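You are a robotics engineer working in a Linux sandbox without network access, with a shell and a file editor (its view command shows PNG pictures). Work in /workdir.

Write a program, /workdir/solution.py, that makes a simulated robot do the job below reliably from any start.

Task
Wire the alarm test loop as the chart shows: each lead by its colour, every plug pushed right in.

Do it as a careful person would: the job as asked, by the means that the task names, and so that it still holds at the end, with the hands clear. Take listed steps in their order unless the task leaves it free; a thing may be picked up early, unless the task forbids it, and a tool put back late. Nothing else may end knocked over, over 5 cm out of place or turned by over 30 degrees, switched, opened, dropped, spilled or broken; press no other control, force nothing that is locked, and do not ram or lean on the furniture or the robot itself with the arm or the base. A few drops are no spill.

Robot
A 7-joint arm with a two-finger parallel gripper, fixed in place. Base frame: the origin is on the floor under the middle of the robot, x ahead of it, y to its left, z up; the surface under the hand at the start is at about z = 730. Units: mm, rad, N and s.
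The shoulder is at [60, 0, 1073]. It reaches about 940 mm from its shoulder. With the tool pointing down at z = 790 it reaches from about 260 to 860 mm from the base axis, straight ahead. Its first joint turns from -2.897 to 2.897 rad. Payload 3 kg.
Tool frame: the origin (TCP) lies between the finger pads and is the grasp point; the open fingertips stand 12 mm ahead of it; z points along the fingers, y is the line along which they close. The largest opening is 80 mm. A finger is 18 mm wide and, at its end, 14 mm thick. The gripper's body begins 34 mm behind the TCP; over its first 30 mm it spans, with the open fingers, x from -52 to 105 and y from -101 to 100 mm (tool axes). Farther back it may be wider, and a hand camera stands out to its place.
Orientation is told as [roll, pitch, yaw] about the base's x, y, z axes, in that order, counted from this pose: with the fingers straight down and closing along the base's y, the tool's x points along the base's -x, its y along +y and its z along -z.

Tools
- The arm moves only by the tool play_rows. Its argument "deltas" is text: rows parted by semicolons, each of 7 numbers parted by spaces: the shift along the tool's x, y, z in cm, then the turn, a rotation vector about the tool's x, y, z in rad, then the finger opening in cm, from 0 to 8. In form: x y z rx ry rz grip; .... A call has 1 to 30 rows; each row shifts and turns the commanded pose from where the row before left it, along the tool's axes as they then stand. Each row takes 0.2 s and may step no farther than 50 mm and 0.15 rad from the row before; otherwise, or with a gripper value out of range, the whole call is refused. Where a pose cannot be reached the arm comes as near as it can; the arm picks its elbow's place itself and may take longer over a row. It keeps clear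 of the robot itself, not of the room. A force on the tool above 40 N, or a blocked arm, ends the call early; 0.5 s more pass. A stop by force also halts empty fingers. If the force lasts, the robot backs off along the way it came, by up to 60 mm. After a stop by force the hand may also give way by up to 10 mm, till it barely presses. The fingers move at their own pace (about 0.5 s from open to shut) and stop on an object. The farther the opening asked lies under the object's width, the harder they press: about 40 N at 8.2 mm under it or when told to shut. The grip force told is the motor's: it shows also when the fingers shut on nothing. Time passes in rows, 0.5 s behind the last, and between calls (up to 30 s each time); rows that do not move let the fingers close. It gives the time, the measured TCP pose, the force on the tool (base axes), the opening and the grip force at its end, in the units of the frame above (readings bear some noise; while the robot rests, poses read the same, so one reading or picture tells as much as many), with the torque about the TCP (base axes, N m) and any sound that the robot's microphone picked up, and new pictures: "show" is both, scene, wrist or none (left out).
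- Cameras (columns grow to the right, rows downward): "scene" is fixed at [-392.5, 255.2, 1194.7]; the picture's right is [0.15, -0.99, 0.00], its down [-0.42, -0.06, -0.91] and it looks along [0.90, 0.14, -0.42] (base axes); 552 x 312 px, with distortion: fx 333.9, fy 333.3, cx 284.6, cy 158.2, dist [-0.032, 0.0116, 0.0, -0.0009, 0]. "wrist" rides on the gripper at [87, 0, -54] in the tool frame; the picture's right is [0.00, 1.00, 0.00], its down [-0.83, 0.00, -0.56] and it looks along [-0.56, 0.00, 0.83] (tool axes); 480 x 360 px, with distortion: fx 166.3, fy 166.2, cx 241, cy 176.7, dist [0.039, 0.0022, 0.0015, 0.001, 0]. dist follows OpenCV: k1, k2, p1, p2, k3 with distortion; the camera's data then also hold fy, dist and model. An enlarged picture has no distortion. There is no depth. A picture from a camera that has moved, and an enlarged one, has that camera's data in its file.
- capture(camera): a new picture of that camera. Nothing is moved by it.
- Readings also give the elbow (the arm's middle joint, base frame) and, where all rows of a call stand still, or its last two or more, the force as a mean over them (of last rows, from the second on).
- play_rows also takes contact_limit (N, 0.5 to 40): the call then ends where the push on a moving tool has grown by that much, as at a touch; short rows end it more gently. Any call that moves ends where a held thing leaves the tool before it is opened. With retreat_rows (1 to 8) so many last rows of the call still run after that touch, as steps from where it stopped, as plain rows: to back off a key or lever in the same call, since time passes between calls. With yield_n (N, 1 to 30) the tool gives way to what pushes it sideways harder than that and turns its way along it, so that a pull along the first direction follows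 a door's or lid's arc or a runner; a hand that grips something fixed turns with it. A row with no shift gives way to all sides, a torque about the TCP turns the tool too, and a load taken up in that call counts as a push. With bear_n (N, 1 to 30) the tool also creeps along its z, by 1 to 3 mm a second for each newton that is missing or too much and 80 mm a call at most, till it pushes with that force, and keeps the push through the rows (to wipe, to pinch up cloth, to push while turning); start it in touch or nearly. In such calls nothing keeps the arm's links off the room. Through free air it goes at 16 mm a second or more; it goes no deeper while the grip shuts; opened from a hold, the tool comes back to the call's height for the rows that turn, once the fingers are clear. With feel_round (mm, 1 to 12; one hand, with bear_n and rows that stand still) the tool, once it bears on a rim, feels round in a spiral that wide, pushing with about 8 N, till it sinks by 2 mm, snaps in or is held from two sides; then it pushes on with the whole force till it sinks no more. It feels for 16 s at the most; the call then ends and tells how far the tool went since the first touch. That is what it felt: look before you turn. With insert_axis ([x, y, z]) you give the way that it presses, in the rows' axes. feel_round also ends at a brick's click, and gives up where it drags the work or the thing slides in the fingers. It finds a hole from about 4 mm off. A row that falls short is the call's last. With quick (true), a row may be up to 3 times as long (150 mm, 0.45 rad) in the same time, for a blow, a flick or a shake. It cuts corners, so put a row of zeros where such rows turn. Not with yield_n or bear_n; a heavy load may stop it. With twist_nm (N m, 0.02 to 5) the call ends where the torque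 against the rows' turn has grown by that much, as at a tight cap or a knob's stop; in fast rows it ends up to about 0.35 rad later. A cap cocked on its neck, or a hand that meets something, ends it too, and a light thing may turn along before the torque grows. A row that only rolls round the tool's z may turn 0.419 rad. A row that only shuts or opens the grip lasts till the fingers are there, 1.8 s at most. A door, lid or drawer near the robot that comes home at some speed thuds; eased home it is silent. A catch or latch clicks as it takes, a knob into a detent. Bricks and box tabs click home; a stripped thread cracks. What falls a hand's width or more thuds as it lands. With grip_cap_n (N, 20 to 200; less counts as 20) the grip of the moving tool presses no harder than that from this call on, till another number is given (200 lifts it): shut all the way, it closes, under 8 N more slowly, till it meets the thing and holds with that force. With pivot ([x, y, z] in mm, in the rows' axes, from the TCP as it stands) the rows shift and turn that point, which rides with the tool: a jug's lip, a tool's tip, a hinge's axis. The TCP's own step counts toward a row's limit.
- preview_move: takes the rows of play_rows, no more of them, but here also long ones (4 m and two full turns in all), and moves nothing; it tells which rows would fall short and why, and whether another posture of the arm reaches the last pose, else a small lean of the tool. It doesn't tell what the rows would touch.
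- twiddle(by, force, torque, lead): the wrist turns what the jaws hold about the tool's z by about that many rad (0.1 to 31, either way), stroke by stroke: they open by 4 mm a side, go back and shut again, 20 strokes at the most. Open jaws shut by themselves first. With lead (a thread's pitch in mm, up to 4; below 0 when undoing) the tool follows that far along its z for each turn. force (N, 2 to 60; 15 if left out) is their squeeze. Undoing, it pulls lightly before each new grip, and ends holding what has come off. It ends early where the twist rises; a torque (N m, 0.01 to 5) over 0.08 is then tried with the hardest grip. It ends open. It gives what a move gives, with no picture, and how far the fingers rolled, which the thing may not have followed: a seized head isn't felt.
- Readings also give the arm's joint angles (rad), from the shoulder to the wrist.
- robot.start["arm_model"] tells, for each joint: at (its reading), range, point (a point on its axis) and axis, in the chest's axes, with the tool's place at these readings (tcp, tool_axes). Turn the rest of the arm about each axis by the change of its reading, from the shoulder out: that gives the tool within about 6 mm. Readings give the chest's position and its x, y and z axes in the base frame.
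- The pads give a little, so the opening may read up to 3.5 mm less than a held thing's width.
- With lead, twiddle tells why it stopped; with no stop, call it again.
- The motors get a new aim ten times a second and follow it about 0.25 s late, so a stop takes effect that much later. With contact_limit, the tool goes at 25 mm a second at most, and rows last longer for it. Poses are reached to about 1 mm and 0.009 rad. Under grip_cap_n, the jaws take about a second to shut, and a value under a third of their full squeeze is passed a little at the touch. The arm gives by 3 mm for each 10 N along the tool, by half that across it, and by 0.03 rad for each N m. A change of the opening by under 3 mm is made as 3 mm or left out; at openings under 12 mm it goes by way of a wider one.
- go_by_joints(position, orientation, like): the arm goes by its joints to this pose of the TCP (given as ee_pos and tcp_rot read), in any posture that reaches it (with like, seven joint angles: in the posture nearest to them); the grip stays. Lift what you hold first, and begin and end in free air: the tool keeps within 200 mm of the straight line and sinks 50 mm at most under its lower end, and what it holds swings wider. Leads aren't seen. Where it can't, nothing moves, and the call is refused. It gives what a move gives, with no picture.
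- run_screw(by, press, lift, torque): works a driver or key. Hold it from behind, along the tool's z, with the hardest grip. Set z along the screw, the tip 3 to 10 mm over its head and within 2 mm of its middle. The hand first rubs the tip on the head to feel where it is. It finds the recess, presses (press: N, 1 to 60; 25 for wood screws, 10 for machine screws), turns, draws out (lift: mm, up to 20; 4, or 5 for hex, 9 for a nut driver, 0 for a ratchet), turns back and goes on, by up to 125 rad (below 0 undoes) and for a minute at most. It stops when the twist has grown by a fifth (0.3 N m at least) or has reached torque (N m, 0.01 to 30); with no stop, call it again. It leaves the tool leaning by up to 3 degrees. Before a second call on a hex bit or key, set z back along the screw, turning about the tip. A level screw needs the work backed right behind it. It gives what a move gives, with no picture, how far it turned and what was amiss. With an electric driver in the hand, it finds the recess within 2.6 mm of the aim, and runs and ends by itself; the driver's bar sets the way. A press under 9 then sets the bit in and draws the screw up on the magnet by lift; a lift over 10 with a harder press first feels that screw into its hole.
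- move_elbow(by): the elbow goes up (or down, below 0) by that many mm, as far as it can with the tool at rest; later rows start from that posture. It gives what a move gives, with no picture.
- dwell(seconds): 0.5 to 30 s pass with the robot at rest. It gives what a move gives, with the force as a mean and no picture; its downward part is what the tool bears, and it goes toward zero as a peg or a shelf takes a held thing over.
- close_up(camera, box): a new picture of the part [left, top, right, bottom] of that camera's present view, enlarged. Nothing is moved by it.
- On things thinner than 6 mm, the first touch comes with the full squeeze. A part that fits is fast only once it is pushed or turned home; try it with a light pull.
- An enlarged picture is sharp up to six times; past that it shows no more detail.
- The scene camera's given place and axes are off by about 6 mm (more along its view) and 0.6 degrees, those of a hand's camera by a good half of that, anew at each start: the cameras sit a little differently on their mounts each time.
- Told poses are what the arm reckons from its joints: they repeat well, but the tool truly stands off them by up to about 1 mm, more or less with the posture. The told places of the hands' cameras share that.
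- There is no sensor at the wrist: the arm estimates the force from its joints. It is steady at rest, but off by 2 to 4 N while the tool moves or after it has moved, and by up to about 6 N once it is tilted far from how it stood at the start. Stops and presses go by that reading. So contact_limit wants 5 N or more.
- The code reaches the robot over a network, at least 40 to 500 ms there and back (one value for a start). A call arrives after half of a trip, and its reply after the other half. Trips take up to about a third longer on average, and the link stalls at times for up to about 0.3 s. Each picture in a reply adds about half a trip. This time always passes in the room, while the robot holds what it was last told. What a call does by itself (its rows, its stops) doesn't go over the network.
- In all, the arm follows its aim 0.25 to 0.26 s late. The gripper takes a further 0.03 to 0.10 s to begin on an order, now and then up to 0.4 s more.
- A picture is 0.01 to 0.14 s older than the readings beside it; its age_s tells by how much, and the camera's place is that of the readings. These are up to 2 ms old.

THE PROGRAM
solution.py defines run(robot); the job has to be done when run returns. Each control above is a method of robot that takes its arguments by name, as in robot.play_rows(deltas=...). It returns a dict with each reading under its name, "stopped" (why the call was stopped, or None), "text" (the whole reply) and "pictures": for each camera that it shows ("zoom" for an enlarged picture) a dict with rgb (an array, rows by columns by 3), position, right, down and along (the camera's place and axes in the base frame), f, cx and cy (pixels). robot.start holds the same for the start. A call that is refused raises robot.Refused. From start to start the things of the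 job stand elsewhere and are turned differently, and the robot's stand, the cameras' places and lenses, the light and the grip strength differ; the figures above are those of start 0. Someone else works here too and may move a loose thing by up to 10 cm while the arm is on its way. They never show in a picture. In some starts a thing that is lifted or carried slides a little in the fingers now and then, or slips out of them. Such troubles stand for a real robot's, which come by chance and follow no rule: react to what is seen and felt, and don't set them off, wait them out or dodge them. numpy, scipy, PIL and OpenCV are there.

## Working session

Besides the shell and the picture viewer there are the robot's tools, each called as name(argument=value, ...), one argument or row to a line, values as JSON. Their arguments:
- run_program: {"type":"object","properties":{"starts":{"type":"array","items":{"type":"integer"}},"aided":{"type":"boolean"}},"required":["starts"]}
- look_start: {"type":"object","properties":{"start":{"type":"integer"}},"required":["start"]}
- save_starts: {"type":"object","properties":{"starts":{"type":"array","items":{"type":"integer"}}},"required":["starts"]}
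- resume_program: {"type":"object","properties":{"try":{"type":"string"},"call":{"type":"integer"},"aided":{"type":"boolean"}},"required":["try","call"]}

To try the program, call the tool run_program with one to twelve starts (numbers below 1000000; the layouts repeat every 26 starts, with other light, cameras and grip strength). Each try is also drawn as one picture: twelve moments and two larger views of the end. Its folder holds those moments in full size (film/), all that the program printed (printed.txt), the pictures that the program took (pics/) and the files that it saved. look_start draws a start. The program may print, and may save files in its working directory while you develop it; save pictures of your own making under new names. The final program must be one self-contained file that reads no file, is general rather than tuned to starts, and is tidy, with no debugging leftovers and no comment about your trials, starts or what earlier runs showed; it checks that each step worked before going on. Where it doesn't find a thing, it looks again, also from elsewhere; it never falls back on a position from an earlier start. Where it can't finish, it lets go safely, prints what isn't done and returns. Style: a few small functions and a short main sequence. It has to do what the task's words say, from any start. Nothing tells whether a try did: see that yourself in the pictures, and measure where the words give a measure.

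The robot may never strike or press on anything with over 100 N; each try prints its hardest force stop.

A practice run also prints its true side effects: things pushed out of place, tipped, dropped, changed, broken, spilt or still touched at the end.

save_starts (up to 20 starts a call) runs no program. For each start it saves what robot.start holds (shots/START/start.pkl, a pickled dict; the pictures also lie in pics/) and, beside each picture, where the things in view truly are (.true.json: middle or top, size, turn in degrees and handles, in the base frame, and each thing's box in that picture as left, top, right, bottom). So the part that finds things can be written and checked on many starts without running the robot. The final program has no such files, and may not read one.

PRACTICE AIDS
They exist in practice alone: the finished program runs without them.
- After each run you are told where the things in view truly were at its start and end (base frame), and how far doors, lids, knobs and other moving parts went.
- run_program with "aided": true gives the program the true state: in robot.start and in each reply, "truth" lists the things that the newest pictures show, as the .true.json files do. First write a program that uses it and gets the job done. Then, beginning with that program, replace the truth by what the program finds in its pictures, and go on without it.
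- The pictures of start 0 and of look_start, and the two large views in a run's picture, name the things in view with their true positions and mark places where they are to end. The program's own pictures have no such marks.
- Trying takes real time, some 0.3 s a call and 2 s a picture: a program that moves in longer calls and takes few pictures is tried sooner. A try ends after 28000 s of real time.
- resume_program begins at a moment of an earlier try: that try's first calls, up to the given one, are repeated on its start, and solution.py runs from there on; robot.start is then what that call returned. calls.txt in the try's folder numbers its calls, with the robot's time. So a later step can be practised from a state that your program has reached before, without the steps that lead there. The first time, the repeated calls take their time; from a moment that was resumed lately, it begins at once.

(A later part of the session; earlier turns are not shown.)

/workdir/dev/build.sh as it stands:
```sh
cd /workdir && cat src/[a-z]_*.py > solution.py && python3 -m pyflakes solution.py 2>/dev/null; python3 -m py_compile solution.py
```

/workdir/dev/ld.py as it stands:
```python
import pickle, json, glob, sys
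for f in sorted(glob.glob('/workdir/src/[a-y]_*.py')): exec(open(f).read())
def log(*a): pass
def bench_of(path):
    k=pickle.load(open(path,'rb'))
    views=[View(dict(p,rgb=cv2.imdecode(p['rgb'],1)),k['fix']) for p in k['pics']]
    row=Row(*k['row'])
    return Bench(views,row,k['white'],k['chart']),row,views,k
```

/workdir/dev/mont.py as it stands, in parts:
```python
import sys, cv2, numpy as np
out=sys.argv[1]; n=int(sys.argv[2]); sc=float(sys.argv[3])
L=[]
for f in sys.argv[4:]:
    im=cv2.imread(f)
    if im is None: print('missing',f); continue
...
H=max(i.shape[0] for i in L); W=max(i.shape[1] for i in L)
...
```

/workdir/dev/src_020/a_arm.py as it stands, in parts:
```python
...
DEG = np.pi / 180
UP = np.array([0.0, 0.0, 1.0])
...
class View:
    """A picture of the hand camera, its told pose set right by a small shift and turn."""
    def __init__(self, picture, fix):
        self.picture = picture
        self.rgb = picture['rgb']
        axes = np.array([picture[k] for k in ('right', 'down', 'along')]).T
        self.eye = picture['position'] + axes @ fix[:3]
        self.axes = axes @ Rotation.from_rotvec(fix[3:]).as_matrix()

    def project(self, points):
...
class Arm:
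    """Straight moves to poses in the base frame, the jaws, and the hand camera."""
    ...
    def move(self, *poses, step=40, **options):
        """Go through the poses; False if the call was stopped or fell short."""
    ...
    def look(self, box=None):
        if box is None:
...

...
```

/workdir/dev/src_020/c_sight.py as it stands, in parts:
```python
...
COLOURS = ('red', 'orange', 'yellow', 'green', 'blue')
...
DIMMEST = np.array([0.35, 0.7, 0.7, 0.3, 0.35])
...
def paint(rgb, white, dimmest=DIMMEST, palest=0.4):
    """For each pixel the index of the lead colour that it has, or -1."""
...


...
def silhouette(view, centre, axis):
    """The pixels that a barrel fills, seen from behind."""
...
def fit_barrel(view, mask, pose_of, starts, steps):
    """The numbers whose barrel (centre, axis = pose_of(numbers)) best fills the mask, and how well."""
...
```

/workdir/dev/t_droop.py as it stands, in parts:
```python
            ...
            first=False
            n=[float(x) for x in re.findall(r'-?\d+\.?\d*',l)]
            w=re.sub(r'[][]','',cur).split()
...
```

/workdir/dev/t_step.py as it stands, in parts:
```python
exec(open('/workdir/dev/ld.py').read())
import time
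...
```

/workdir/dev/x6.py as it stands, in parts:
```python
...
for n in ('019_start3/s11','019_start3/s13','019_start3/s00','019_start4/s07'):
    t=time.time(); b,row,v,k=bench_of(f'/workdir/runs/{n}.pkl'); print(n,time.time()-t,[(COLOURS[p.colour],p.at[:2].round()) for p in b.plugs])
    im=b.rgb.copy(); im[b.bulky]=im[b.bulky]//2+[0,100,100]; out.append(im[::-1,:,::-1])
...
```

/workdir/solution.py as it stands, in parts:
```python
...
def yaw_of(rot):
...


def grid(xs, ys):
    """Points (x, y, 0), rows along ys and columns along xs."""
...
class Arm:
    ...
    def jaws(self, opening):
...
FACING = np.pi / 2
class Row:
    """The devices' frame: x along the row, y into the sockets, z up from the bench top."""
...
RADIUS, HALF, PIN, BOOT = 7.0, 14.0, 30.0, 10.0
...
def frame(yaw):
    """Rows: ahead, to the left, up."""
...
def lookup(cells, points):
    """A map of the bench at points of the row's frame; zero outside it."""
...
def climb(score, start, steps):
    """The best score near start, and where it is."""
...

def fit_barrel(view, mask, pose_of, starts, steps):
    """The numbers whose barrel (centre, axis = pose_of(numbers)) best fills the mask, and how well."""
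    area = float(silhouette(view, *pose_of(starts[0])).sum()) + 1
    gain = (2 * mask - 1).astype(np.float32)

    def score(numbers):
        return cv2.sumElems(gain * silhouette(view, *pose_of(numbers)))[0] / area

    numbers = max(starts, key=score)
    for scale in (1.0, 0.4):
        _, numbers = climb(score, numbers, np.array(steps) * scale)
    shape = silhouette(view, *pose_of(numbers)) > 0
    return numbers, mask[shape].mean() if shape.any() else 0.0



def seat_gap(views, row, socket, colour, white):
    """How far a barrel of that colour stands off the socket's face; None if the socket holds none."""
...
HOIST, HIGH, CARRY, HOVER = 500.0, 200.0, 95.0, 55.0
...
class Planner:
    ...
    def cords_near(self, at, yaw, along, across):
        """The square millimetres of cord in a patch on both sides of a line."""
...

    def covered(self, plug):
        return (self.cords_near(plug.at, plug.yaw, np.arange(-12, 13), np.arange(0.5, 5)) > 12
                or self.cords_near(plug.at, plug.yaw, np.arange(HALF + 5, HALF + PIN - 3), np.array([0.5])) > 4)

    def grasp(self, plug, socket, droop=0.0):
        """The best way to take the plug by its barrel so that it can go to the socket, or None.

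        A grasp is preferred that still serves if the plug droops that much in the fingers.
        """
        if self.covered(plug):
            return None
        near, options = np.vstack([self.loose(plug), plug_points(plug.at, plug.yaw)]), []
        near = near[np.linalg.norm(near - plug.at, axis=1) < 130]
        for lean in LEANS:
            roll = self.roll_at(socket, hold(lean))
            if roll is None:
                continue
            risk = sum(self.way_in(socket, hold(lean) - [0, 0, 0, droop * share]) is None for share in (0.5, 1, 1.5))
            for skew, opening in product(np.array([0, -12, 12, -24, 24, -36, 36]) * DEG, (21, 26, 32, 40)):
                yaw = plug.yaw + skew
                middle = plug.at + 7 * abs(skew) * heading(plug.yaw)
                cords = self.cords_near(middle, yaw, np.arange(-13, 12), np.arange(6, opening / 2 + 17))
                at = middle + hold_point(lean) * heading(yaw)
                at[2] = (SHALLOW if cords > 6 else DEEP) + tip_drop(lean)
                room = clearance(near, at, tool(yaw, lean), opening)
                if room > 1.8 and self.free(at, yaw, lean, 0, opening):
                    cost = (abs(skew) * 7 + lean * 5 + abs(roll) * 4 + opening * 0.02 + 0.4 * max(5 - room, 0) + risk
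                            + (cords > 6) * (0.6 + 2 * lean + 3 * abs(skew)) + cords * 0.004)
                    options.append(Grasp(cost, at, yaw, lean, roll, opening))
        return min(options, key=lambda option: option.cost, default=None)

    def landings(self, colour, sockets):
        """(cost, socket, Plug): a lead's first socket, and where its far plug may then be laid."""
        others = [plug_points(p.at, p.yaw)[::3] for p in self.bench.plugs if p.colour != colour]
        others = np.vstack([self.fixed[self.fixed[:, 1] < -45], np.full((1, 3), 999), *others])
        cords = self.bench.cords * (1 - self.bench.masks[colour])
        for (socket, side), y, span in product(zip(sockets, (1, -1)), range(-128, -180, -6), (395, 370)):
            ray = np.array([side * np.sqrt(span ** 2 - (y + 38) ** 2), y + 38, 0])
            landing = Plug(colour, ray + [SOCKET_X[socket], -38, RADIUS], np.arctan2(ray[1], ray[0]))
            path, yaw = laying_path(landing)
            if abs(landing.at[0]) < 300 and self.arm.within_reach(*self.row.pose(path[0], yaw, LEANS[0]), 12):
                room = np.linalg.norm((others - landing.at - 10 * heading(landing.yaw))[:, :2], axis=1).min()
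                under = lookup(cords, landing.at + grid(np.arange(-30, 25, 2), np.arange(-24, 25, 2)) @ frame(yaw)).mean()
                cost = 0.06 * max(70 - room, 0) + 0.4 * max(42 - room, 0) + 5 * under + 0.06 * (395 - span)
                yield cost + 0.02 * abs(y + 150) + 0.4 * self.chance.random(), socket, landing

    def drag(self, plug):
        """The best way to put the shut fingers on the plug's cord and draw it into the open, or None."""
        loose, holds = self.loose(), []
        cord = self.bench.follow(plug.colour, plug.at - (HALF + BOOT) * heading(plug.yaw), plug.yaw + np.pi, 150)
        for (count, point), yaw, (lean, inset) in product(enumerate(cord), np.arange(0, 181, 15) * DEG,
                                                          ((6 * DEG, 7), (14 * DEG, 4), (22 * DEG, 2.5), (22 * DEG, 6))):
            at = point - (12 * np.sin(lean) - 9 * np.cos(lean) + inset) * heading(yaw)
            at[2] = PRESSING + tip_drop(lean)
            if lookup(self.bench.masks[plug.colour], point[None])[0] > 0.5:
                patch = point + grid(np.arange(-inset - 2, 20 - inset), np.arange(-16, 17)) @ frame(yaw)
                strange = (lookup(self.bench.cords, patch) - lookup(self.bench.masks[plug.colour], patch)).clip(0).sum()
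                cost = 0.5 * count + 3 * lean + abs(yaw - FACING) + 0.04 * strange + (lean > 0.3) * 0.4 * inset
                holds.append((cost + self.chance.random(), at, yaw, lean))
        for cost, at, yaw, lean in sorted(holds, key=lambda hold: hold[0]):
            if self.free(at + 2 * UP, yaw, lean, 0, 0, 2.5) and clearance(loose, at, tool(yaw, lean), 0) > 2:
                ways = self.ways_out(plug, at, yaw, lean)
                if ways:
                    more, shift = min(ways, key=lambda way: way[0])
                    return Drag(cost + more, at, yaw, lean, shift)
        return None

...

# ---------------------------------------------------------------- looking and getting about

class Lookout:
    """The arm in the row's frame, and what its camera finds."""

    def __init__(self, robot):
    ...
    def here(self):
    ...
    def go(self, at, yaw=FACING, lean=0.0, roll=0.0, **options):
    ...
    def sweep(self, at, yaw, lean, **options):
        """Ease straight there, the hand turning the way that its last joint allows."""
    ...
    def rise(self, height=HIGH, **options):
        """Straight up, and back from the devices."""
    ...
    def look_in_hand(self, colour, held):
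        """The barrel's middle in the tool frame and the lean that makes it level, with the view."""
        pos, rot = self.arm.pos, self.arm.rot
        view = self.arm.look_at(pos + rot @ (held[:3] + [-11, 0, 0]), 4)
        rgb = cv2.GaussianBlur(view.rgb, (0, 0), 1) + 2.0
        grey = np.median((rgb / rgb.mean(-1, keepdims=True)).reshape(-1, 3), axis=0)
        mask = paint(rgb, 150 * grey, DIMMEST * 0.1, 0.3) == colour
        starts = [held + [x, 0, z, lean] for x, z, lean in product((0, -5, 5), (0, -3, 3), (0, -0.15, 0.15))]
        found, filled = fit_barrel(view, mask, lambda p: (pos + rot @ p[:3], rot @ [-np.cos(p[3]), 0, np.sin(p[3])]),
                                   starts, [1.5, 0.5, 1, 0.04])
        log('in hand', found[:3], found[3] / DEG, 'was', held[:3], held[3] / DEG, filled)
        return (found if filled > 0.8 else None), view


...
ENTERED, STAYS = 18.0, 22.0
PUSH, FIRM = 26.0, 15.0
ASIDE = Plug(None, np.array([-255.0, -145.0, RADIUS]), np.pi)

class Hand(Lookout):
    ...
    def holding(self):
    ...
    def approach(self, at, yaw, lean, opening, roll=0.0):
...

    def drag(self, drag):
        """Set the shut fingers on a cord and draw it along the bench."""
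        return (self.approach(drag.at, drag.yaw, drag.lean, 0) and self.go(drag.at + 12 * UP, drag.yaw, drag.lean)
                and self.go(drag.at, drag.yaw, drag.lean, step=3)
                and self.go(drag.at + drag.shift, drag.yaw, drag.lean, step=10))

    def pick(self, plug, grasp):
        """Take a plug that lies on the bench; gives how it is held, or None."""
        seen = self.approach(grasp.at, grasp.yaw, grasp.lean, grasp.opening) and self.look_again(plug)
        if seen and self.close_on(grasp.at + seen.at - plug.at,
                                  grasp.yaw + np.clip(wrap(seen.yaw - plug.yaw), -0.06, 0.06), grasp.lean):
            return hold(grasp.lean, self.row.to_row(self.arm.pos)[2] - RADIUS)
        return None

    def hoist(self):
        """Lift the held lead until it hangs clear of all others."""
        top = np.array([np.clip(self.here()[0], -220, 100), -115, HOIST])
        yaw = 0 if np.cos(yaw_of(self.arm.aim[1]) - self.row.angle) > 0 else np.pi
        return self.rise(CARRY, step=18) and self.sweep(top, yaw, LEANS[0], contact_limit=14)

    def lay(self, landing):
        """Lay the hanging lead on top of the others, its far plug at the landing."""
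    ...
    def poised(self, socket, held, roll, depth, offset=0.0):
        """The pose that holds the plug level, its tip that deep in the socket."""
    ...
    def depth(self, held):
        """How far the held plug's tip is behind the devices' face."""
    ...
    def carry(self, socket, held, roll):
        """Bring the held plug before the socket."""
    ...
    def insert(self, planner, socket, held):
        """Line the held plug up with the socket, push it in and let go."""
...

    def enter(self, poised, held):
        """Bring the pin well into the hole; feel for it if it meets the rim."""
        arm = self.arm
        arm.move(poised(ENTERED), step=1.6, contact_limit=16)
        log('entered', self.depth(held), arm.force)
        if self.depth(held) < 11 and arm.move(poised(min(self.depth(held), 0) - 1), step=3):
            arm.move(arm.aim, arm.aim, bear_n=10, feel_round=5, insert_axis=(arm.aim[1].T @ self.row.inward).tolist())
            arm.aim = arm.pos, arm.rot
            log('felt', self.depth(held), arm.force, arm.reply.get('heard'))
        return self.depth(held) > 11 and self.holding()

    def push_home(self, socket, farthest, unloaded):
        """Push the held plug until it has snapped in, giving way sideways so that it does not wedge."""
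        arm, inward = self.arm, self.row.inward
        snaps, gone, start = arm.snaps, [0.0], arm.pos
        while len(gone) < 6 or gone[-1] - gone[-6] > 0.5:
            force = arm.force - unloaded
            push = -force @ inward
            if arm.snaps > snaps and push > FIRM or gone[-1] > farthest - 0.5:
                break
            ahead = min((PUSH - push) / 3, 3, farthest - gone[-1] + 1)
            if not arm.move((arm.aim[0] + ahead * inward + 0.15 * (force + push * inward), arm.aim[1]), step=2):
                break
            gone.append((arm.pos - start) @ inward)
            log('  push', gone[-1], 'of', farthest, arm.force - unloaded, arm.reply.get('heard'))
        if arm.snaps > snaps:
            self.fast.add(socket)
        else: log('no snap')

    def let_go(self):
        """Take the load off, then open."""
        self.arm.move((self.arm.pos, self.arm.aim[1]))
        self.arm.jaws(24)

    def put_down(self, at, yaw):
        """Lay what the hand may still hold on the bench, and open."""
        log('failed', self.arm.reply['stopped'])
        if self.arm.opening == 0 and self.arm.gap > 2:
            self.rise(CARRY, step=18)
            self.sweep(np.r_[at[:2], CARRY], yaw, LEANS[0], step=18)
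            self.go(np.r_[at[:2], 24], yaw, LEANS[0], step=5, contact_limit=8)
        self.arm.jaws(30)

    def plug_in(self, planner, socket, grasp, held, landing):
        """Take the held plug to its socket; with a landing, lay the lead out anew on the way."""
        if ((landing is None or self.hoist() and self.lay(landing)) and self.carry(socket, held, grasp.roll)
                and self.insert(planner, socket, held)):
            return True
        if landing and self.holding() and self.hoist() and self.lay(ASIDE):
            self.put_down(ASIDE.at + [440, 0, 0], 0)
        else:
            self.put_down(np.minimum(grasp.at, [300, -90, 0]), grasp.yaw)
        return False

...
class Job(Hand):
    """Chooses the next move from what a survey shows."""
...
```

View /workdir/dev/m.png

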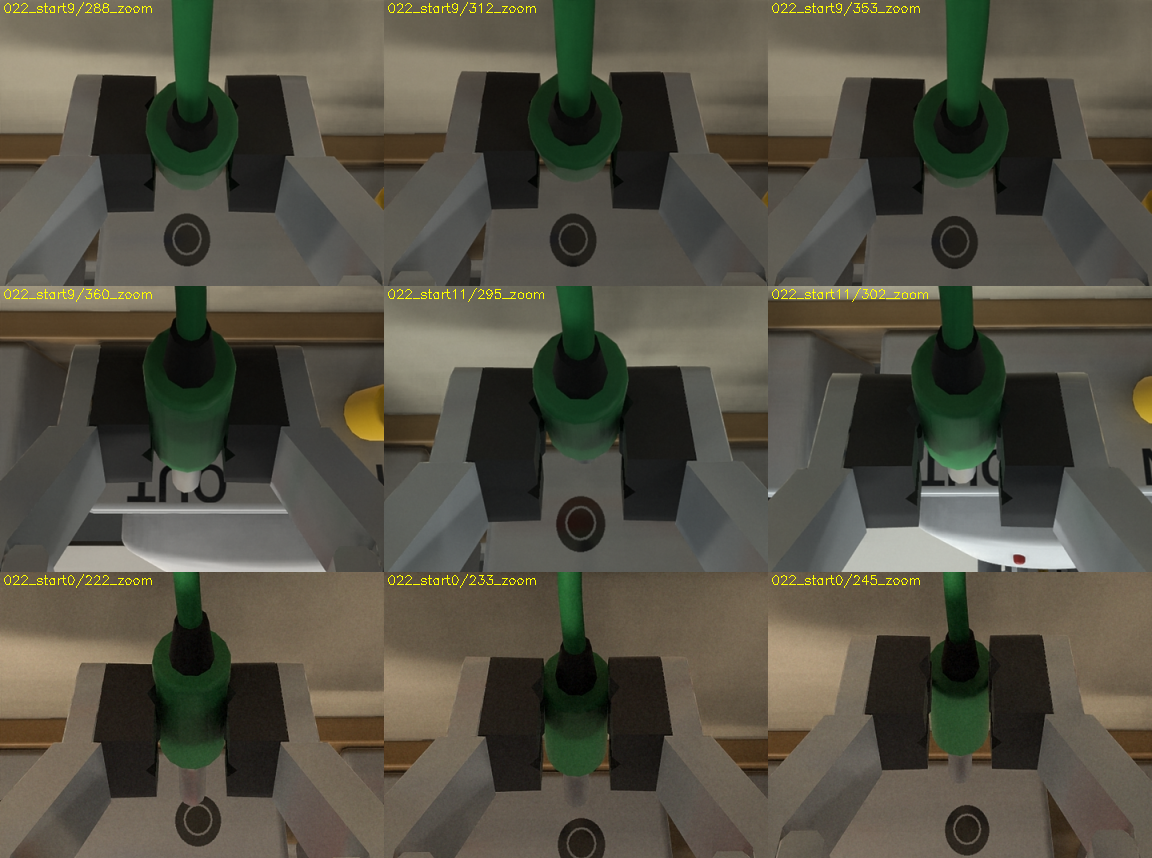

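```bash
cd /workdir && grep -E " (37[3-9]|38[0-3])\.[0-9]" runs/022_start0/calls.txt | tr '\n' ';'; grep " #" runs/022_start0/log.txt | sed -n 6,9p | cut -c1-120; cat src/a_arm.py > solution.py; cat >> solution.py <<'E'

def run(robot):
    arm = Arm(robot); print(arm.pos, arm.gap, arm.force, robot.start['wrist_torque'], np.degrees(robot.start['tcp_rot']))
    arm.opening = 24 if arm.gap > 15 else 0
    arm.look([150, 60, 330, 240]); robot.capture(camera='scene')
    robot.close_up(camera='scene', box=[150, 100, 330, 230])
    if arm.opening:
        for k in range(6):
            arm.move((arm.aim[0] + 6 * UP, arm.aim[1]), step=3); print(arm.pos, arm.gap, arm.force, arm.reply['stopped'])
            if k % 2: arm.look([150, 60, 330, 240])
            if np.linalg.norm(arm.force) > 20: break
E
```

```text
190 374.3 s play_rows;191 375.4 s play_rows;192 376.5 s play_rows;193 377.5 s play_rows;194 378.4 s play_rows;195 379.2 s play_rows;196 380.1 s play_rows;197 381.0 s play_rows;198 383.0 s play_rows;199 383.2 s close_up;295 #5 DRAG [-107.8 -81.6 14.6] [105.0 6.0] [28.3 -28.3 0.0]
317 #6 WIRE green [-119.8 -129.2] -136.12 c2.8 z18 [-136.1 10.0 0.0] 26 6 green [-280.6 -128.0] -166.83
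416 #7 WIRE yellow [296.2 -210.4] 1.80 c1.4 z15 [1.8 10.0 0.0] 26 1 yellow [147.6 -128.0] -13.17
490 #8 WIRE green [-268.0 -166.0] -180.00 c2.8 z18 [-180.0 10.0 0.0] 26 6 green [-280.6 -128.0] -166.83
```

resume_program(
  try="022_start11",
  call=272,
)

```text
start 11: the program ran to its end; ended at 599 s after 13 calls; force stops 0; side effects: none; picture: runs/023_start11/film.png
truly, at the start (base frame, mm): red lead middle [370.0, 414.0, 734.0]; red plug middle [137.0, 395.0, 737.0], turned 91.0 degrees; red plug middle [587.0, 492.0, 737.0], turned 124.0 degrees; yellow lead middle [519.0, 295.0, 733.0]; yellow plug middle [284.0, 307.0, 737.0], turned 87.0 degrees; yellow plug middle [755.0, 285.0, 737.0], turned 87.0 degrees; green lead middle [520.0, 352.0, 733.0]; green plug middle [284.0, 371.0, 737.0], turned 85.0 degrees; green plug middle [755.0, 334.0, 737.0], turned 85.0 degrees; blue lead middle [402.0, 321.0, 733.0]; blue plug middle [167.0, 313.0, 737.0], turned 92.0 degrees; blue plug middle [638.0, 331.0, 737.0], turned 92.0 degrees; orange lead middle [510.0, 416.0, 733.0]; orange plug middle [274.0, 430.0, 737.0], turned 86.0 degrees; orange plug middle [745.0, 398.0, 737.0], turned 87.0 degrees; yellow dust cap middle [35.0, 370.0, 744.0], turned 0.0 degrees
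truly, at the end (base frame, mm): red lead middle [326.0, 424.0, 741.0]; red plug middle [489.0, 516.0, 761.0], turned 180.0 degrees; yellow lead middle [259.0, 389.0, 743.0]; yellow plug middle [298.0, 516.0, 761.0], turned 0.0 degrees; yellow plug middle [223.0, 516.0, 761.0], turned 180.0 degrees; green lead middle [467.0, 396.0, 742.0]; green plug middle [356.0, 516.0, 761.0], turned 0.0 degrees; green plug middle [564.0, 516.0, 761.0], turned -180.0 degrees; blue lead middle [402.0, 321.0, 733.0]; blue plug middle [167.0, 312.0, 737.0], turned 92.0 degrees; orange lead middle [596.0, 426.0, 742.0]; orange plug middle [431.0, 516.0, 761.0], turned 0.0 degrees; orange plug middle [755.0, 516.0, 761.0], turned 180.0 degrees; yellow dust cap middle [35.0, 370.0, 744.0], turned 0.0 degrees; alarm cover middle [-15.0, 540.0, 752.0], turned 0.0 degrees; grey chamber lid middle [-45.0, 390.0, 736.0], turned 0.0 degrees
[356.2 507.1 771.8] 24.5 [-0.53 -0.89  1.3 ] [0.04, -0.29, -0.17] [  0.         -14.32394488  89.7824865 ]
[356.6 508.  776.4] 24.5 [-2.4 -4.6 -1.4] None
[357.1 508.  781.7] 24.5 [-1.1 -5.5 -2.5] None
[356.6 508.1 787.9] 24.5 [ 0.5 -5.4 -3.6] None
[357.1 508.2 794.2] 24.5 [-0.6 -6.3 -3.6] None
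[356.5 509.1 802.1] 24.5 [ 0.  -0.6  1.5] None
[356.8 509.1 808.2] 24.5 [-0.8 -1.7  1.7] None
```

```bash
cd /workdir && ls runs/023_start11/pics; python3 dev/mont.py dev/m.png 3 0.8 $(ls runs/023_start11/pics/*.png | tail -6)
```

```text
315_wrist.json
315_wrist.png
316_zoom.json
316_zoom.png
317_scene.json
317_scene.png
318_zoom.json
318_zoom.png
321_zoom.json
321_zoom.png
324_zoom.json
324_zoom.png
327_zoom.json
327_zoom.png
```

View /workdir/dev/m.png

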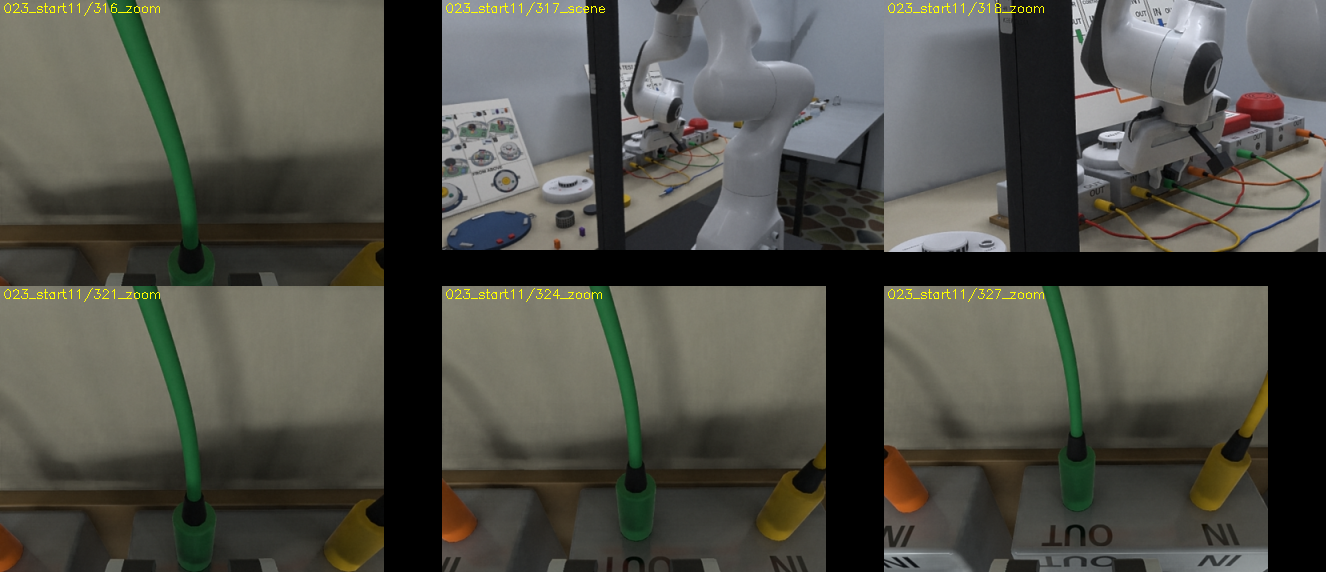

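resume_program(
  try="022_start0",
  call=197,
)

```text
start 0: the program ran to its end; ended at 382 s after 4 calls; force stops 1, the hardest at 46 N; side effects: green lead a is still touched; picture: runs/024_start0/film.png
truly, at the start (base frame, mm): red lead middle [317.0, 433.0, 733.0]; red plug middle [84.0, 392.0, 737.0], turned 100.0 degrees; red plug middle [550.0, 471.0, 737.0], turned 100.0 degrees; yellow lead middle [479.0, 299.0, 733.0]; yellow plug middle [243.0, 290.0, 737.0], turned 92.0 degrees; yellow plug middle [714.0, 310.0, 737.0], turned 92.0 degrees; green lead middle [422.0, 488.0, 733.0]; green plug middle [186.0, 478.0, 737.0], turned 93.0 degrees; green plug middle [658.0, 499.0, 737.0], turned 93.0 degrees; blue lead middle [319.0, 343.0, 733.0]; blue plug middle [83.0, 343.0, 737.0], turned 90.0 degrees; blue plug middle [555.0, 344.0, 737.0], turned 90.0 degrees; orange lead middle [413.0, 411.0, 733.0]; orange plug middle [178.0, 381.0, 737.0], turned 98.0 degrees; orange plug middle [646.0, 443.0, 737.0], turned 98.0 degrees; yellow dust cap middle [-15.0, 370.0, 744.0], turned 0.0 degrees
truly, at the end (base frame, mm): red lead middle [282.0, 422.0, 746.0]; red plug middle [115.0, 516.0, 761.0], turned 0.0 degrees; red plug middle [439.0, 515.0, 761.0], turned -180.0 degrees; yellow lead middle [479.0, 299.0, 733.0]; yellow plug middle [243.0, 290.0, 737.0], turned 92.0 degrees; yellow plug middle [714.0, 310.0, 737.0], turned 92.0 degrees; green lead middle [361.0, 375.0, 739.0]; green plug middle [514.0, 498.0, 763.0], turned 4.0 degrees; green plug middle [132.0, 357.0, 737.0], turned -91.0 degrees; blue lead middle [319.0, 341.0, 733.0]; blue plug middle [83.0, 342.0, 737.0], turned 90.0 degrees; blue plug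 middle [555.0, 343.0, 737.0], turned 91.0 degrees; orange lead middle [545.0, 426.0, 744.0]; orange plug middle [705.0, 516.0, 761.0], turned 0.0 degrees; orange plug middle [381.0, 516.0, 761.0], turned -180.0 degrees
[514.7 487.8 772.5] 12.5 [ -1.4 -23.3   0. ] [0.05, -0.3, 0.18] [ 0.         -2.69290164 89.61059916]
```

```bash
cd /workdir && sh dev/build.sh; cat runs/022_start9/pics/288_zoom.json | tr -d ' \n' | cut -c1-400; echo; nproc; cat > dev/hand_set.py <<'E'
exec(open('/workdir/dev/ld.py').read())
import re
def load(p):
    j=json.load(open(p.replace('.png','.json')))
    j={k:(np.array(v) if isinstance(v,list) else v) for k,v in j.items()}
    j['rgb']=cv2.imread(p)[...,::-1].copy(); return j
def hand_set(pat):
    out=[]
    for d in sorted(glob.glob('/workdir/runs/'+pat)):
        calls=[l.split() for l in open(d+'/calls.txt')]
        shots=[c for c in calls if c[3] in('capture','close_up')]
        pics=[p for p in sorted(glob.glob(d+'/pics/*.png')) if not p.split('/')[-1].startswith('000')]
        k=pickle.load(open(d+'/s00.pkl','rb')); w=load(d+'/pics/000_wrist.png')
        cur=None
        for l in open(d+'/log.txt'):
            if ' #' in l[:8]: cur=re.sub(r'[][]','',l).split(); n=0
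            if 'in hand' in l:
                v=[float(x) for x in re.findall(r'-?\d+\.?\d*',l)]; n+=1
                c=[p for c,p in zip(shots,pics) if -1<float(c[1])-v[0]<2]
                if cur[2]=='WIRE' and len(c)==1 and n==1:
                    out.append(dict(path=c[0],fix=k['fix'],colour=COLOURS.index(cur[3]),second=len(cur)==14,found=np.r_[v[1:4],v[4]*DEG],held=np.r_[v[5:8],v[8]*DEG],w=w))
    return out
def setup(e):
    p=load(e['path']); view=View(p,e['fix'])
    cam=np.array([p[k] for k in('right','down','along')]).T
    w=e['w']; c0=np.array([w[k] for k in('right','down','along')]).T
    a=np.arctan2(0.56,0.83); m=np.array([[0,1,0],[-np.cos(a),0,-np.sin(a)],[-np.sin(a),0,np.cos(a)]]).T
    rot=cam@m.T; pos=p['position']-rot@[87,0,-54]
    return view,pos,rot
E
cat > dev/t_hand.py <<'E'
exec(open('/workdir/dev/hand_set.py').read())
from multiprocessing import Pool
S=hand_set('02[02]_start*')
def fit(e,palest):
    view,pos,rot=setup(e); held=e['held']
    rgb = cv2.GaussianBlur(view.rgb, (0, 0), 1) + 2.0
    grey = np.median((rgb / rgb.mean(-1, keepdims=True)).reshape(-1, 3), axis=0)
    mask = paint(rgb, 150 * grey, DIMMEST * 0.1, palest) == e['colour']
    starts = [held + [x, 0, z, lean] for x, z, lean in product((0, -5, 5), (0, -3, 3), (0, -0.15, 0.15))]
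    f,fill=fit_barrel(view, mask, lambda p: (pos + rot @ p[:3], rot @ [-np.cos(p[3]), 0, np.sin(p[3])]), starts, [1.5, 0.5, 1, 0.04])
    return np.r_[f-held,fill]/[1,1,1,DEG,1]
def job(e): return [fit(e,p) for p in (0.3,0.2,0.12)]
E2=[e for e in S if e['second']]
R=np.array(Pool(4).map(job,E2))
print(len(S),len(E2),'repro',np.median(abs(R[:,0,:4]-np.array([(e['found']-e['held'])/[1,1,1,DEG] for e in E2])),0))
for c in range(5):
    m=np.array([e['colour']==c for e in E2])
    print(COLOURS[c],*['| x%+.1f±%.1f z%+.1f±%.1f l%+.1f±%.1f'%tuple(u for k in (0,2,3) for u in (np.median(R[m,i,k]),1.48*np.median(abs(R[m,i,k]-np.median(R[m,i,k]))))) for i in range(3)])
print('tip z',np.percentile(R[:,0,2]+44*R[:,0,3]*DEG,[5,25,50,75,95]).round(1))
for e,r in zip(E2,R):
    if np.ptp(r[:,3])>3 or abs(r[0,3]+2)>4: print(e['path'][14:],COLOURS[e['colour']],r[:,3].round(0))
E
timeout 560 python3 dev/t_hand.py
```

```text
{"position":[356.4,335.5,807.5],"right":[-1.0,0.0009,-0.002],"down":[-0.0007,0.7173,0.6968],"along":[0.002,0.6968,-0.7173],"f":669.8,"cx":228.4,"cy":-118.2,"age_s":0.018}

2
227 108 repro [0.77826994 0.43427874 0.89370163 0.43696618]
red | x-1.0±1.7 z+0.1±0.7 l-1.5±0.9 | x-0.5±1.2 z-0.2±0.8 l-1.4±1.1 | x-0.2±0.7 z-0.6±0.6 l-1.6±0.9
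orange | x-0.5±2.1 z-0.1±0.9 l-1.8±1.1 | x-0.4±1.6 z-0.4±0.7 l-2.0±1.1 | x+0.0±1.4 z-0.6±0.6 l-2.0±0.7
yellow | x-0.8±0.8 z+0.1±0.4 l-2.0±0.8 | x-0.5±0.8 z-0.3±0.6 l-1.9±0.8 | x+0.4±1.1 z-0.8±0.6 l-1.5±1.0
green | x-0.6±2.4 z+0.2±1.9 l+0.7±3.4 | x-0.1±2.4 z-0.6±1.9 l+0.5±2.7 | x-0.2±1.6 z-0.8±1.3 l-0.5±2.2
blue | x-0.1±1.4 z-1.6±1.9 l+0.8±2.3 | x+0.2±1.6 z-1.8±1.4 l+0.7±2.2 | x-0.2±2.2 z-1.7±2.1 l-1.4±3.4
tip z [-3.4 -1.6 -0.9 -0.1  4.2]
020_start12/pics/199_zoom.png blue [3. 2. 1.]
020_start12/pics/485_zoom.png green [6. 6. 5.]
020_start15/pics/170_zoom.png blue [-2. -1. -4.]
020_start15/pics/289_zoom.png yellow [-7. -7. -6.]
020_start17/pics/375_zoom.png blue [-1. -3. -7.]
020_start18/pics/382_zoom.png blue [2. 3. 3.]
020_start23/pics/176_zoom.png yellow [2. 2. 2.]
020_start3/pics/299_zoom.png blue [-3. -4. -8.]
020_start8/pics/516_zoom.png orange [6. 6. 6.]
022_start0/pics/340_zoom.png green [9. 9. 8.]
022_start1/pics/339_zoom.png blue [ -9. -10. -10.]
022_start1/pics/445_zoom.png green [5. 2. 3.]
022_start10/pics/335_zoom.png green [4. 3. 3.]
022_start11/pics/295_zoom.png green [20.  9.  8.]
022_start2/pics/282_zoom.png green [6. 6. 5.]
022_start2/pics/414_zoom.png blue [2. 1. 1.]
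022_start21/pics/391_zoom.png blue [3. 2. 1.]
022_start22/pics/306_zoom.png red [-11. -11. -11.]
022_start5/pics/098_zoom.png red [7. 6. 6.]
022_start5/pics/380_zoom.png blue [ 12.  12. -11.]
022_start6/pics/226_zoom.png yellow [4. 4. 4.]
022_start8/pics/299_zoom.png green [8. 8. 7.]
022_start9/pics/288_zoom.png green [28. 16. 16.]
022_start9/pics/312_zoom.png green [22. 17. 16.]
022_start9/pics/353_zoom.png green [23. 22. 22.]
```

```bash
cd /workdir && cat > dev/t_hand2.py <<'E'
exec(open('/workdir/dev/hand_set.py').read())
S=hand_set('02[02]_start*')
want=['020_start12/pics/485','020_start18/pics/382','022_start5/pics/380','022_start2/pics/282','022_start21/pics/391','022_start11/pics/295','022_start0/pics/222','020_start3/pics/299']
ims=[]
for w in want:
    e=[e for e in S if w in e['path']][0]
    view,pos,rot=setup(e); held=e['held']
    rgb = cv2.GaussianBlur(view.rgb, (0, 0), 1) + 2.0
    grey = np.median((rgb / rgb.mean(-1, keepdims=True)).reshape(-1, 3), axis=0)
    mask = paint(rgb, 150 * grey, DIMMEST * 0.1, 0.2) == e['colour']
    starts = [held + [x, 0, z, lean] for x, z, lean in product((0, -5, 5), (0, -3, 3), (0, -0.15, 0.15))]
    po=lambda p: (pos + rot @ p[:3], rot @ [-np.cos(p[3]), 0, np.sin(p[3])])
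    f,fill=fit_barrel(view, mask, po, starts, [1.5, 0.5, 1, 0.04])
    im=np.clip(view.rgb*1.7,0,255).astype(np.uint8); im2=im.copy(); im2[mask]=im2[mask]//2+[128,0,128]
    cs,_=cv2.findContours(silhouette(view,*po(f)),cv2.RETR_LIST,cv2.CHAIN_APPROX_NONE); cv2.drawContours(im2,cs,-1,(255,255,0),1)
    c=int(view.project(po(f)[0])[0])
    o=np.hstack([im[20:300,c-80:c+80],im2[20:300,c-80:c+80]])[...,::-1].copy()
    cv2.putText(o,'%s %.0f/%.0f'%(w[2:].replace('_start','.').replace('/pics',''),f[3]/DEG,held[3]/DEG),(2,274),0,.5,(0,0,255),1); ims.append(o)
cv2.imwrite('dev/m.png',np.vstack([np.hstack(ims[:4]),np.hstack(ims[4:])]))
E
python3 dev/t_hand2.py
```

```text
(no output)
```

View /workdir/dev/m.png

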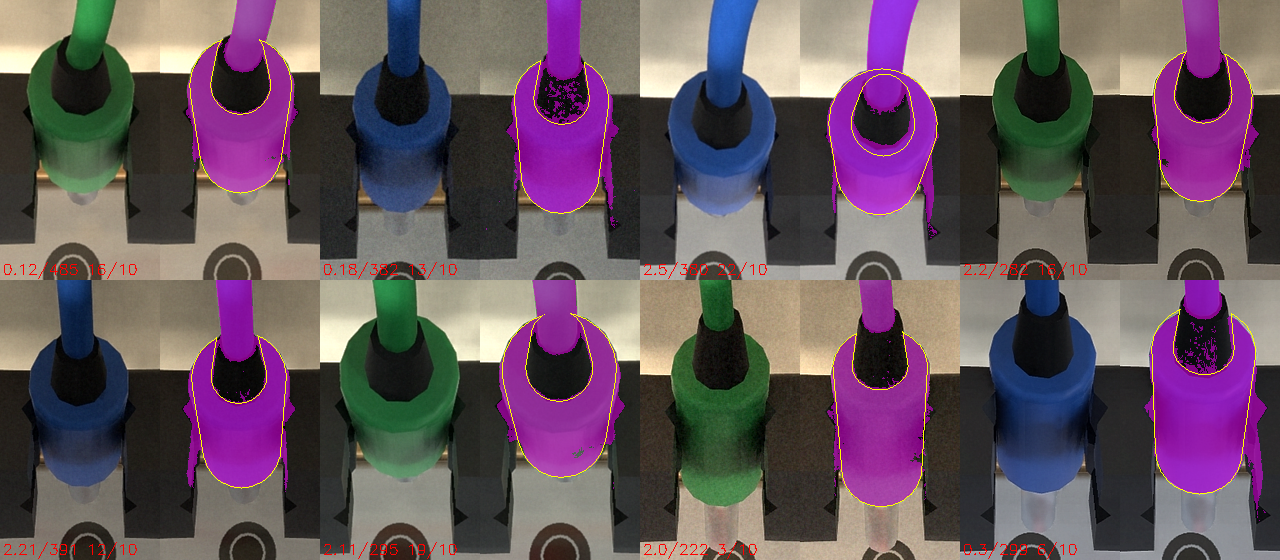

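```bash
cd /workdir && cat > dev/ed.py <<'E'
def sub(path, pairs):
    s=open(path).read()
    for a,b in pairs:
        assert s.count(a)==1,(path,a,s.count(a))
        s=s.replace(a,b)
    open(path,'w').write(s)
def between(path,a,b):
    s=open(path).read(); i=s.index(a); j=s.index(b,i) if b else len(s); return s[i:j]
A,B,C,P,J=['/workdir/src/'+n+'.py' for n in ('a_arm','b_row','c_sight','d_plan','e_job')]
E
python3 - <<'E'
exec(open('/workdir/dev/ed.py').read())
sub(C,[('''    numbers = max(starts, key=score)
    for scale in (1.0, 0.4):
        _, numbers = climb(score, numbers, np.array(steps) * scale)
''','''    tops = [climb(score, start, np.array(steps)) for start in sorted(starts, key=score)[-tries:]]
    _, numbers = climb(score, max(tops, key=lambda top: top[0])[1], np.array(steps) * 0.4)
'''),("def fit_barrel(view, mask, pose_of, starts, steps):","def fit_barrel(view, mask, pose_of, starts, steps, tries=1):"),
("else 0.0\n\n\n\n","else 0.0\n\n\n")])
sub(P,[(between(P,'    def covered','    def grasp'),'''    def covered(self, plug):
        """Whether another cord lies over the plug's pin, barrel or boot."""
        tail = plug.at + grid(np.arange(-HALF - BOOT - 12, -HALF), [-0.5, 0.5]) @ frame(plug.yaw)
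        return (self.cords_near(plug.at, plug.yaw, np.arange(-12, 13), np.arange(0.5, 5)) > 12
                or self.cords_near(plug.at, plug.yaw, np.arange(HALF + 5, HALF + PIN - 3), np.array([0.5])) > 4
                or self.others_at(plug.colour, tail) > 7)

    def others_at(self, colour, points):
        """At how many of the points a cord of another colour shows."""
        return (lookup(self.bench.cords, points) - lookup(self.bench.masks[colour], points)).clip(0).sum()

'''),
('''                strange = (lookup(self.bench.cords, patch) - lookup(self.bench.masks[plug.colour], patch)).clip(0).sum()
                cost = 0.5 * count + 3 * lean + abs(yaw - FACING) + 0.04 * strange + (lean > 0.3) * 0.4 * inset
''','''                cost = (0.5 * count + 3 * lean + abs(yaw - FACING) + (lean > 0.3) * 0.4 * inset
                        + 0.04 * self.others_at(plug.colour, patch))
'''),
('''        cords = self.bench.cords * (1 - self.bench.masks[colour])
''',''),
('''                under = lookup(cords, landing.at + grid(np.arange(-30, 25, 2), np.arange(-24, 25, 2)) @ frame(yaw)).mean()
''','''                under = self.others_at(colour, landing.at + grid(np.arange(-30, 25, 2), np.arange(-24, 25, 2)) @ frame(yaw))
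'''),("+ 5 * under +","+ 0.007 * under +"),
])
sub(J,[("DIMMEST * 0.1, 0.3) == colour\n        starts","DIMMEST * 0.1, 0.2) == colour\n        starts"),
("starts, [1.5, 0.5, 1, 0.04])","starts, [1.5, 0.5, 1, 0.04], 4)"),
("return (found if filled > 0.8 else None), view","return (found + [0, 0, 0, LEAN_BIAS] if filled > 0.8 else None), view"),
("# ---------------------------------------------------------------- looking and getting about\n","# ---------------------------------------------------------------- looking and getting about\n\nLEAN_BIAS = 1.2 * DEG\n\n"),
("PUSH, FIRM = 26.0, 15.0\n","PUSH, FIRM = 25.0, 15.0\nROCKING = np.repeat([1.5, -1.5, -1.5, 1.5], 3) * DEG\n"),
(between(J,'    def drag(self','    def pick'),'''    def drag(self, drag):
        """Set the shut fingers on a cord, draw it along the bench, and shed what they may have caught."""
        if (self.approach(drag.at, drag.yaw, drag.lean, 0) and self.go(drag.at + 12 * UP, drag.yaw, drag.lean)
                and self.go(drag.at, drag.yaw, drag.lean, step=3)):
            self.go(drag.at + drag.shift, drag.yaw, drag.lean, step=5, contact_limit=22)
        log('dragged', self.here() - drag.at, self.arm.force, self.arm.gap)
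        self.arm.move((self.arm.aim[0] + 14 * UP, self.arm.aim[1]))
        self.arm.jaws(16)

'''),
(between(J,'    def hoist','    def lay'),'''    def hoist(self, lean):
        """Lift the held lead until it hangs clear of all others."""
        yaw, rightmost = (0, 100) if np.cos(yaw_of(self.arm.aim[1]) - self.row.angle) > 0 else (np.pi, -40)
        top = np.array([np.clip(self.here()[0], -220, rightmost), -115, HOIST])
        return self.rise(CARRY, step=18) and self.sweep(top, yaw, lean, contact_limit=14)

'''),
(between(J,'    def enter','    def put_down'),'''    def enter(self, poised, held):
        """Bring the pin well into the hole; feel for it if it meets the rim."""
        arm = self.arm
        arm.move(poised(ENTERED), step=1.6, contact_limit=16)
        reached = self.depth(held)
        log('entered', self.depth(held), arm.force)
        if reached < 9 and arm.move(poised(min(reached, 0) - 1), step=3):
            arm.move(arm.aim, arm.aim, bear_n=10, feel_round=5, insert_axis=(arm.aim[1].T @ self.row.inward).tolist())
            arm.aim = arm.pos, arm.rot
            log('felt', self.depth(held), arm.force, arm.reply.get('heard'))
        return self.depth(held) > min(9, max(reached, 0) + 5) and self.holding()

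    def push_home(self, socket, farthest, unloaded):
        """Push the held plug until it has snapped in, giving way sideways and rocking it where it sticks."""
        arm, inward, mouth = self.arm, self.row.inward, self.row.sockets[socket]
        snaps, start, gone, rocking = arm.snaps, arm.pos, 0.0, iter(ROCKING)
        for _ in range(40):
            force, before, gone = arm.force - unloaded, gone, (arm.pos - start) @ inward
            push = -force @ inward
            pitch = next(rocking, None) if push > PUSH - 5 and gone - before < 0.8 else 0.0
            log('  push', gone, 'of', farthest, force, pitch, arm.reply.get('heard'))
            if pitch is None or arm.snaps > snaps and push > FIRM or gone > farthest - 0.5:
                break
            shift = min((PUSH - push) / 3, 3, farthest - gone + 1) * inward + 0.15 * (force + push * inward)
            rock = Rotation.from_rotvec(pitch * self.row.axes[:, 0]).as_matrix()
            if not arm.move((mouth + rock @ (arm.aim[0] - mouth) + shift, rock @ arm.aim[1]), step=2):
                break
        if arm.snaps > snaps:
            self.fast.add(socket)
        else: log('no snap')

    def let_go(self):
        """Take the load off, open, and back away from the devices."""
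        self.arm.move((self.arm.pos, self.arm.aim[1]))
        self.arm.jaws(24)
        self.arm.move((self.arm.aim[0] - 8 * self.row.inward + 4 * UP, self.arm.aim[1]))

'''),
('''        if ((landing is None or self.hoist() and self.lay(landing)) and self.carry(socket, held, grasp.roll)
                and self.insert(planner, socket, held)):
            return True
        if landing and self.holding() and self.hoist() and self.lay(ASIDE):''','''        hoisted = landing and self.hoist(grasp.lean)
        if ((landing is None or hoisted and self.lay(landing)) and self.carry(socket, held, grasp.roll)
                and self.insert(planner, socket, held)):
            return True
        if hoisted and self.holding() and self.hoist(grasp.lean) and self.lay(ASIDE):'''),
])
E
sh dev/build.sh; for r in 5 6 10; do grep -B12 "no snap" runs/022_start$r/log.txt | grep -E "in hand|way|push|snap" | awk '/push/{printf "%s/%s ", $3,$7; next}{print}' | cut -c1-200; done; awk '$1>=948 && $1<=1004' runs/022_start9/log.txt | cut -c1-100
cat >> solution.py <<'E'
def run(robot):
    job = Job(robot); k = pickle.load(open('/workdir/runs/022_start0/s00.pkl', 'rb')) if os.path.exists('/workdir/runs/022_start0/s00.pkl') else None
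    job.row = Row(409.8, 519.3, 730, 0); job.arm.opening = 0
    job.push_home(6, 24, np.array([0, -1.0, -2.0]))
    print(open('log.txt').read())
E
grep " row " runs/022_start0/log.txt | head -1
```

```text
3.60/-6.3 5.50/-7.9 5.60/-16.0 6.30/-21.0 6.70/-23.7 7.40/-23.8 7.40/-22.9 7.80/-25.8 7.80/-24.8 7.90/-26.7 7.90/-26.5 633 no snap
576 in hand [-0.4 0.5 16.0] 7.45 was [1.1 0.0 17.0] 25.00 0.96
576 way (24.0, np.float64(-0.13962634015954636))
4.50/-3.8 5.40/-7.9 6.60/-11.6 7.50/-15.7 13.00/-11.1 587 no snap
0.10/-17.3 0.50/-22.5 6.20/-12.0 7.40/-20.0 7.50/-22.5 7.80/-24.7 8.30/-24.6 8.40/-25.7 8.40/-25.9 8.50/-23.6 8.70/-25.4 8.70/-25.4 396 no snap
529 in hand [-1.1 1.0 10.5] 13.29 was [-1.8 0.0 12.8] 10.00 0.96
529 way (30.0, np.float64(0.0))
3.70/-7.2 4.90/-9.8 5.30/-19.2 5.80/-22.6 5.80/-22.7 6.00/-24.4 6.10/-26.0 6.20/-27.5 6.20/-25.5 543 no snap
2.60/-7.2 3.60/-10.1 5.30/-13.2 6.40/-17.3 11.00/-10.4 13.80/-11.8 13.80/-20.2 13.90/-22.8 13.90/-25.0 13.90/-25.0 13.90/-26.1 638 no snap
948 #18 WIRE orange [-75.8 -148.9] 138.11 c2.8 z18 [138.1 10.0 0.0] 26 4
955 again [-0.2 -0.6 -0.0] 1.00
958 down [0.0 0.2 0.0] [-0.3 -1.2 3.0]
960 gap 2.10
971 #19 WIRE orange [-75.9 -150.7] 144.80 c2.8 z18 [144.8 10.0 0.0] 26 4
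978 again [1.3 1.7 -0.1] 0.65
987 #20 WIRE orange [-75.9 -151.1] 144.91 c2.8 z18 [144.9 10.0 0.0] 26 4
994 again [1.4 2.2 -0.1] 0.66
1004 #21 BEGIN_ANEW c0.0 z40 [90.0 20.0 -18.0] 24 9 orange [-77.3 -170.0] -160.48
18 row [411.0 520.4 730.0 -0.0] [1.5 -1.7 -2.5] 0.46
```

resume_program(
  try="022_start0",
  call=190,
)

```text
start 0: the program ran to its end; ended at 386 s after 12 calls; force stops 1, the hardest at 46 N; side effects: green lead a is still touched; picture: runs/025_start0/film.png
truly, at the start (base frame, mm): red lead middle [317.0, 433.0, 733.0]; red plug middle [84.0, 392.0, 737.0], turned 100.0 degrees; red plug middle [550.0, 471.0, 737.0], turned 100.0 degrees; yellow lead middle [479.0, 299.0, 733.0]; yellow plug middle [243.0, 290.0, 737.0], turned 92.0 degrees; yellow plug middle [714.0, 310.0, 737.0], turned 92.0 degrees; green lead middle [422.0, 488.0, 733.0]; green plug middle [186.0, 478.0, 737.0], turned 93.0 degrees; green plug middle [658.0, 499.0, 737.0], turned 93.0 degrees; blue lead middle [319.0, 343.0, 733.0]; blue plug middle [83.0, 343.0, 737.0], turned 90.0 degrees; blue plug middle [555.0, 344.0, 737.0], turned 90.0 degrees; orange lead middle [413.0, 411.0, 733.0]; orange plug middle [178.0, 381.0, 737.0], turned 98.0 degrees; orange plug middle [646.0, 443.0, 737.0], turned 98.0 degrees; yellow dust cap middle [-15.0, 370.0, 744.0], turned 0.0 degrees
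truly, at the end (base frame, mm): red lead middle [282.0, 422.0, 746.0]; red plug middle [115.0, 516.0, 761.0], turned 0.0 degrees; red plug middle [439.0, 515.0, 761.0], turned -180.0 degrees; yellow lead middle [479.0, 299.0, 733.0]; yellow plug middle [243.0, 290.0, 737.0], turned 92.0 degrees; yellow plug middle [714.0, 310.0, 737.0], turned 92.0 degrees; green lead middle [365.0, 384.0, 738.0]; green plug middle [514.0, 516.0, 761.0], turned 1.0 degrees; green plug middle [137.0, 357.0, 737.0], turned -90.0 degrees; blue lead middle [319.0, 341.0, 733.0]; blue plug middle [83.0, 342.0, 737.0], turned 90.0 degrees; blue plug middle [555.0, 343.0, 737.0], turned 91.0 degrees; orange lead middle [545.0, 426.0, 743.0]; orange plug middle [705.0, 516.0, 761.0], turned 0.0 degrees; orange plug middle [381.0, 516.0, 761.0], turned -180.0 degrees
374 !!! {'stopped': "stopped in row 16: the force on the tool changed by as much as was asked; the commanded pose now lies on the row's line, as far along as the tool got"} [515.3 486.4 772.6] [-1.2 -1.6 -4.4]
374   push 0.00 of 24 [-1.2 -0.6 -2.4] 0.00 None
376   push -0.10 of 24 [-3.8 -8.8 0.6] 0.00 None
377   push 1.10 of 24 [-4.4 -12.2 -0.4] 0.00 None
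378   push 1.30 of 24 [-5.3 -19.8 -0.1] 0.00 None
379   push 1.30 of 24 [-3.3 -20.8 -0.3] 0.03 None
380   push 7.30 of 24 [-1.6 -11.1 -3.6] 0.00 None
381   push 8.20 of 24 [-3.0 -17.8 -0.2] 0.00 None
382   push 8.90 of 24 [-1.5 -17.9 -0.1] 0.00 None
383   push 13.80 of 24 [0.4 -12.0 -2.9] 0.00 None
384   push 17.30 of 24 [-0.6 -12.2 -2.0] 0.00 None
385   push 19.30 of 24 [-0.7 -13.8 -0.1] 0.00 snap
386   push 19.40 of 24 [-2.6 -21.3 1.9] 0.03 None
```

```bash
cd /workdir && sh dev/build.sh; python3 dev/t_step.py runs/022_start9/s14.pkl runs/022_start9/s05.pkl runs/022_start9/s13.pkl
```

```text
022_start9/s14.pkl   drag (np.float64(9.2), 14)
022_start9/s05.pkl   drag (np.float64(9.0), 6)
022_start9/s13.pkl   wire ('blue', [-118.0, -168.0]) (np.float64(2.9), 10) 7
```

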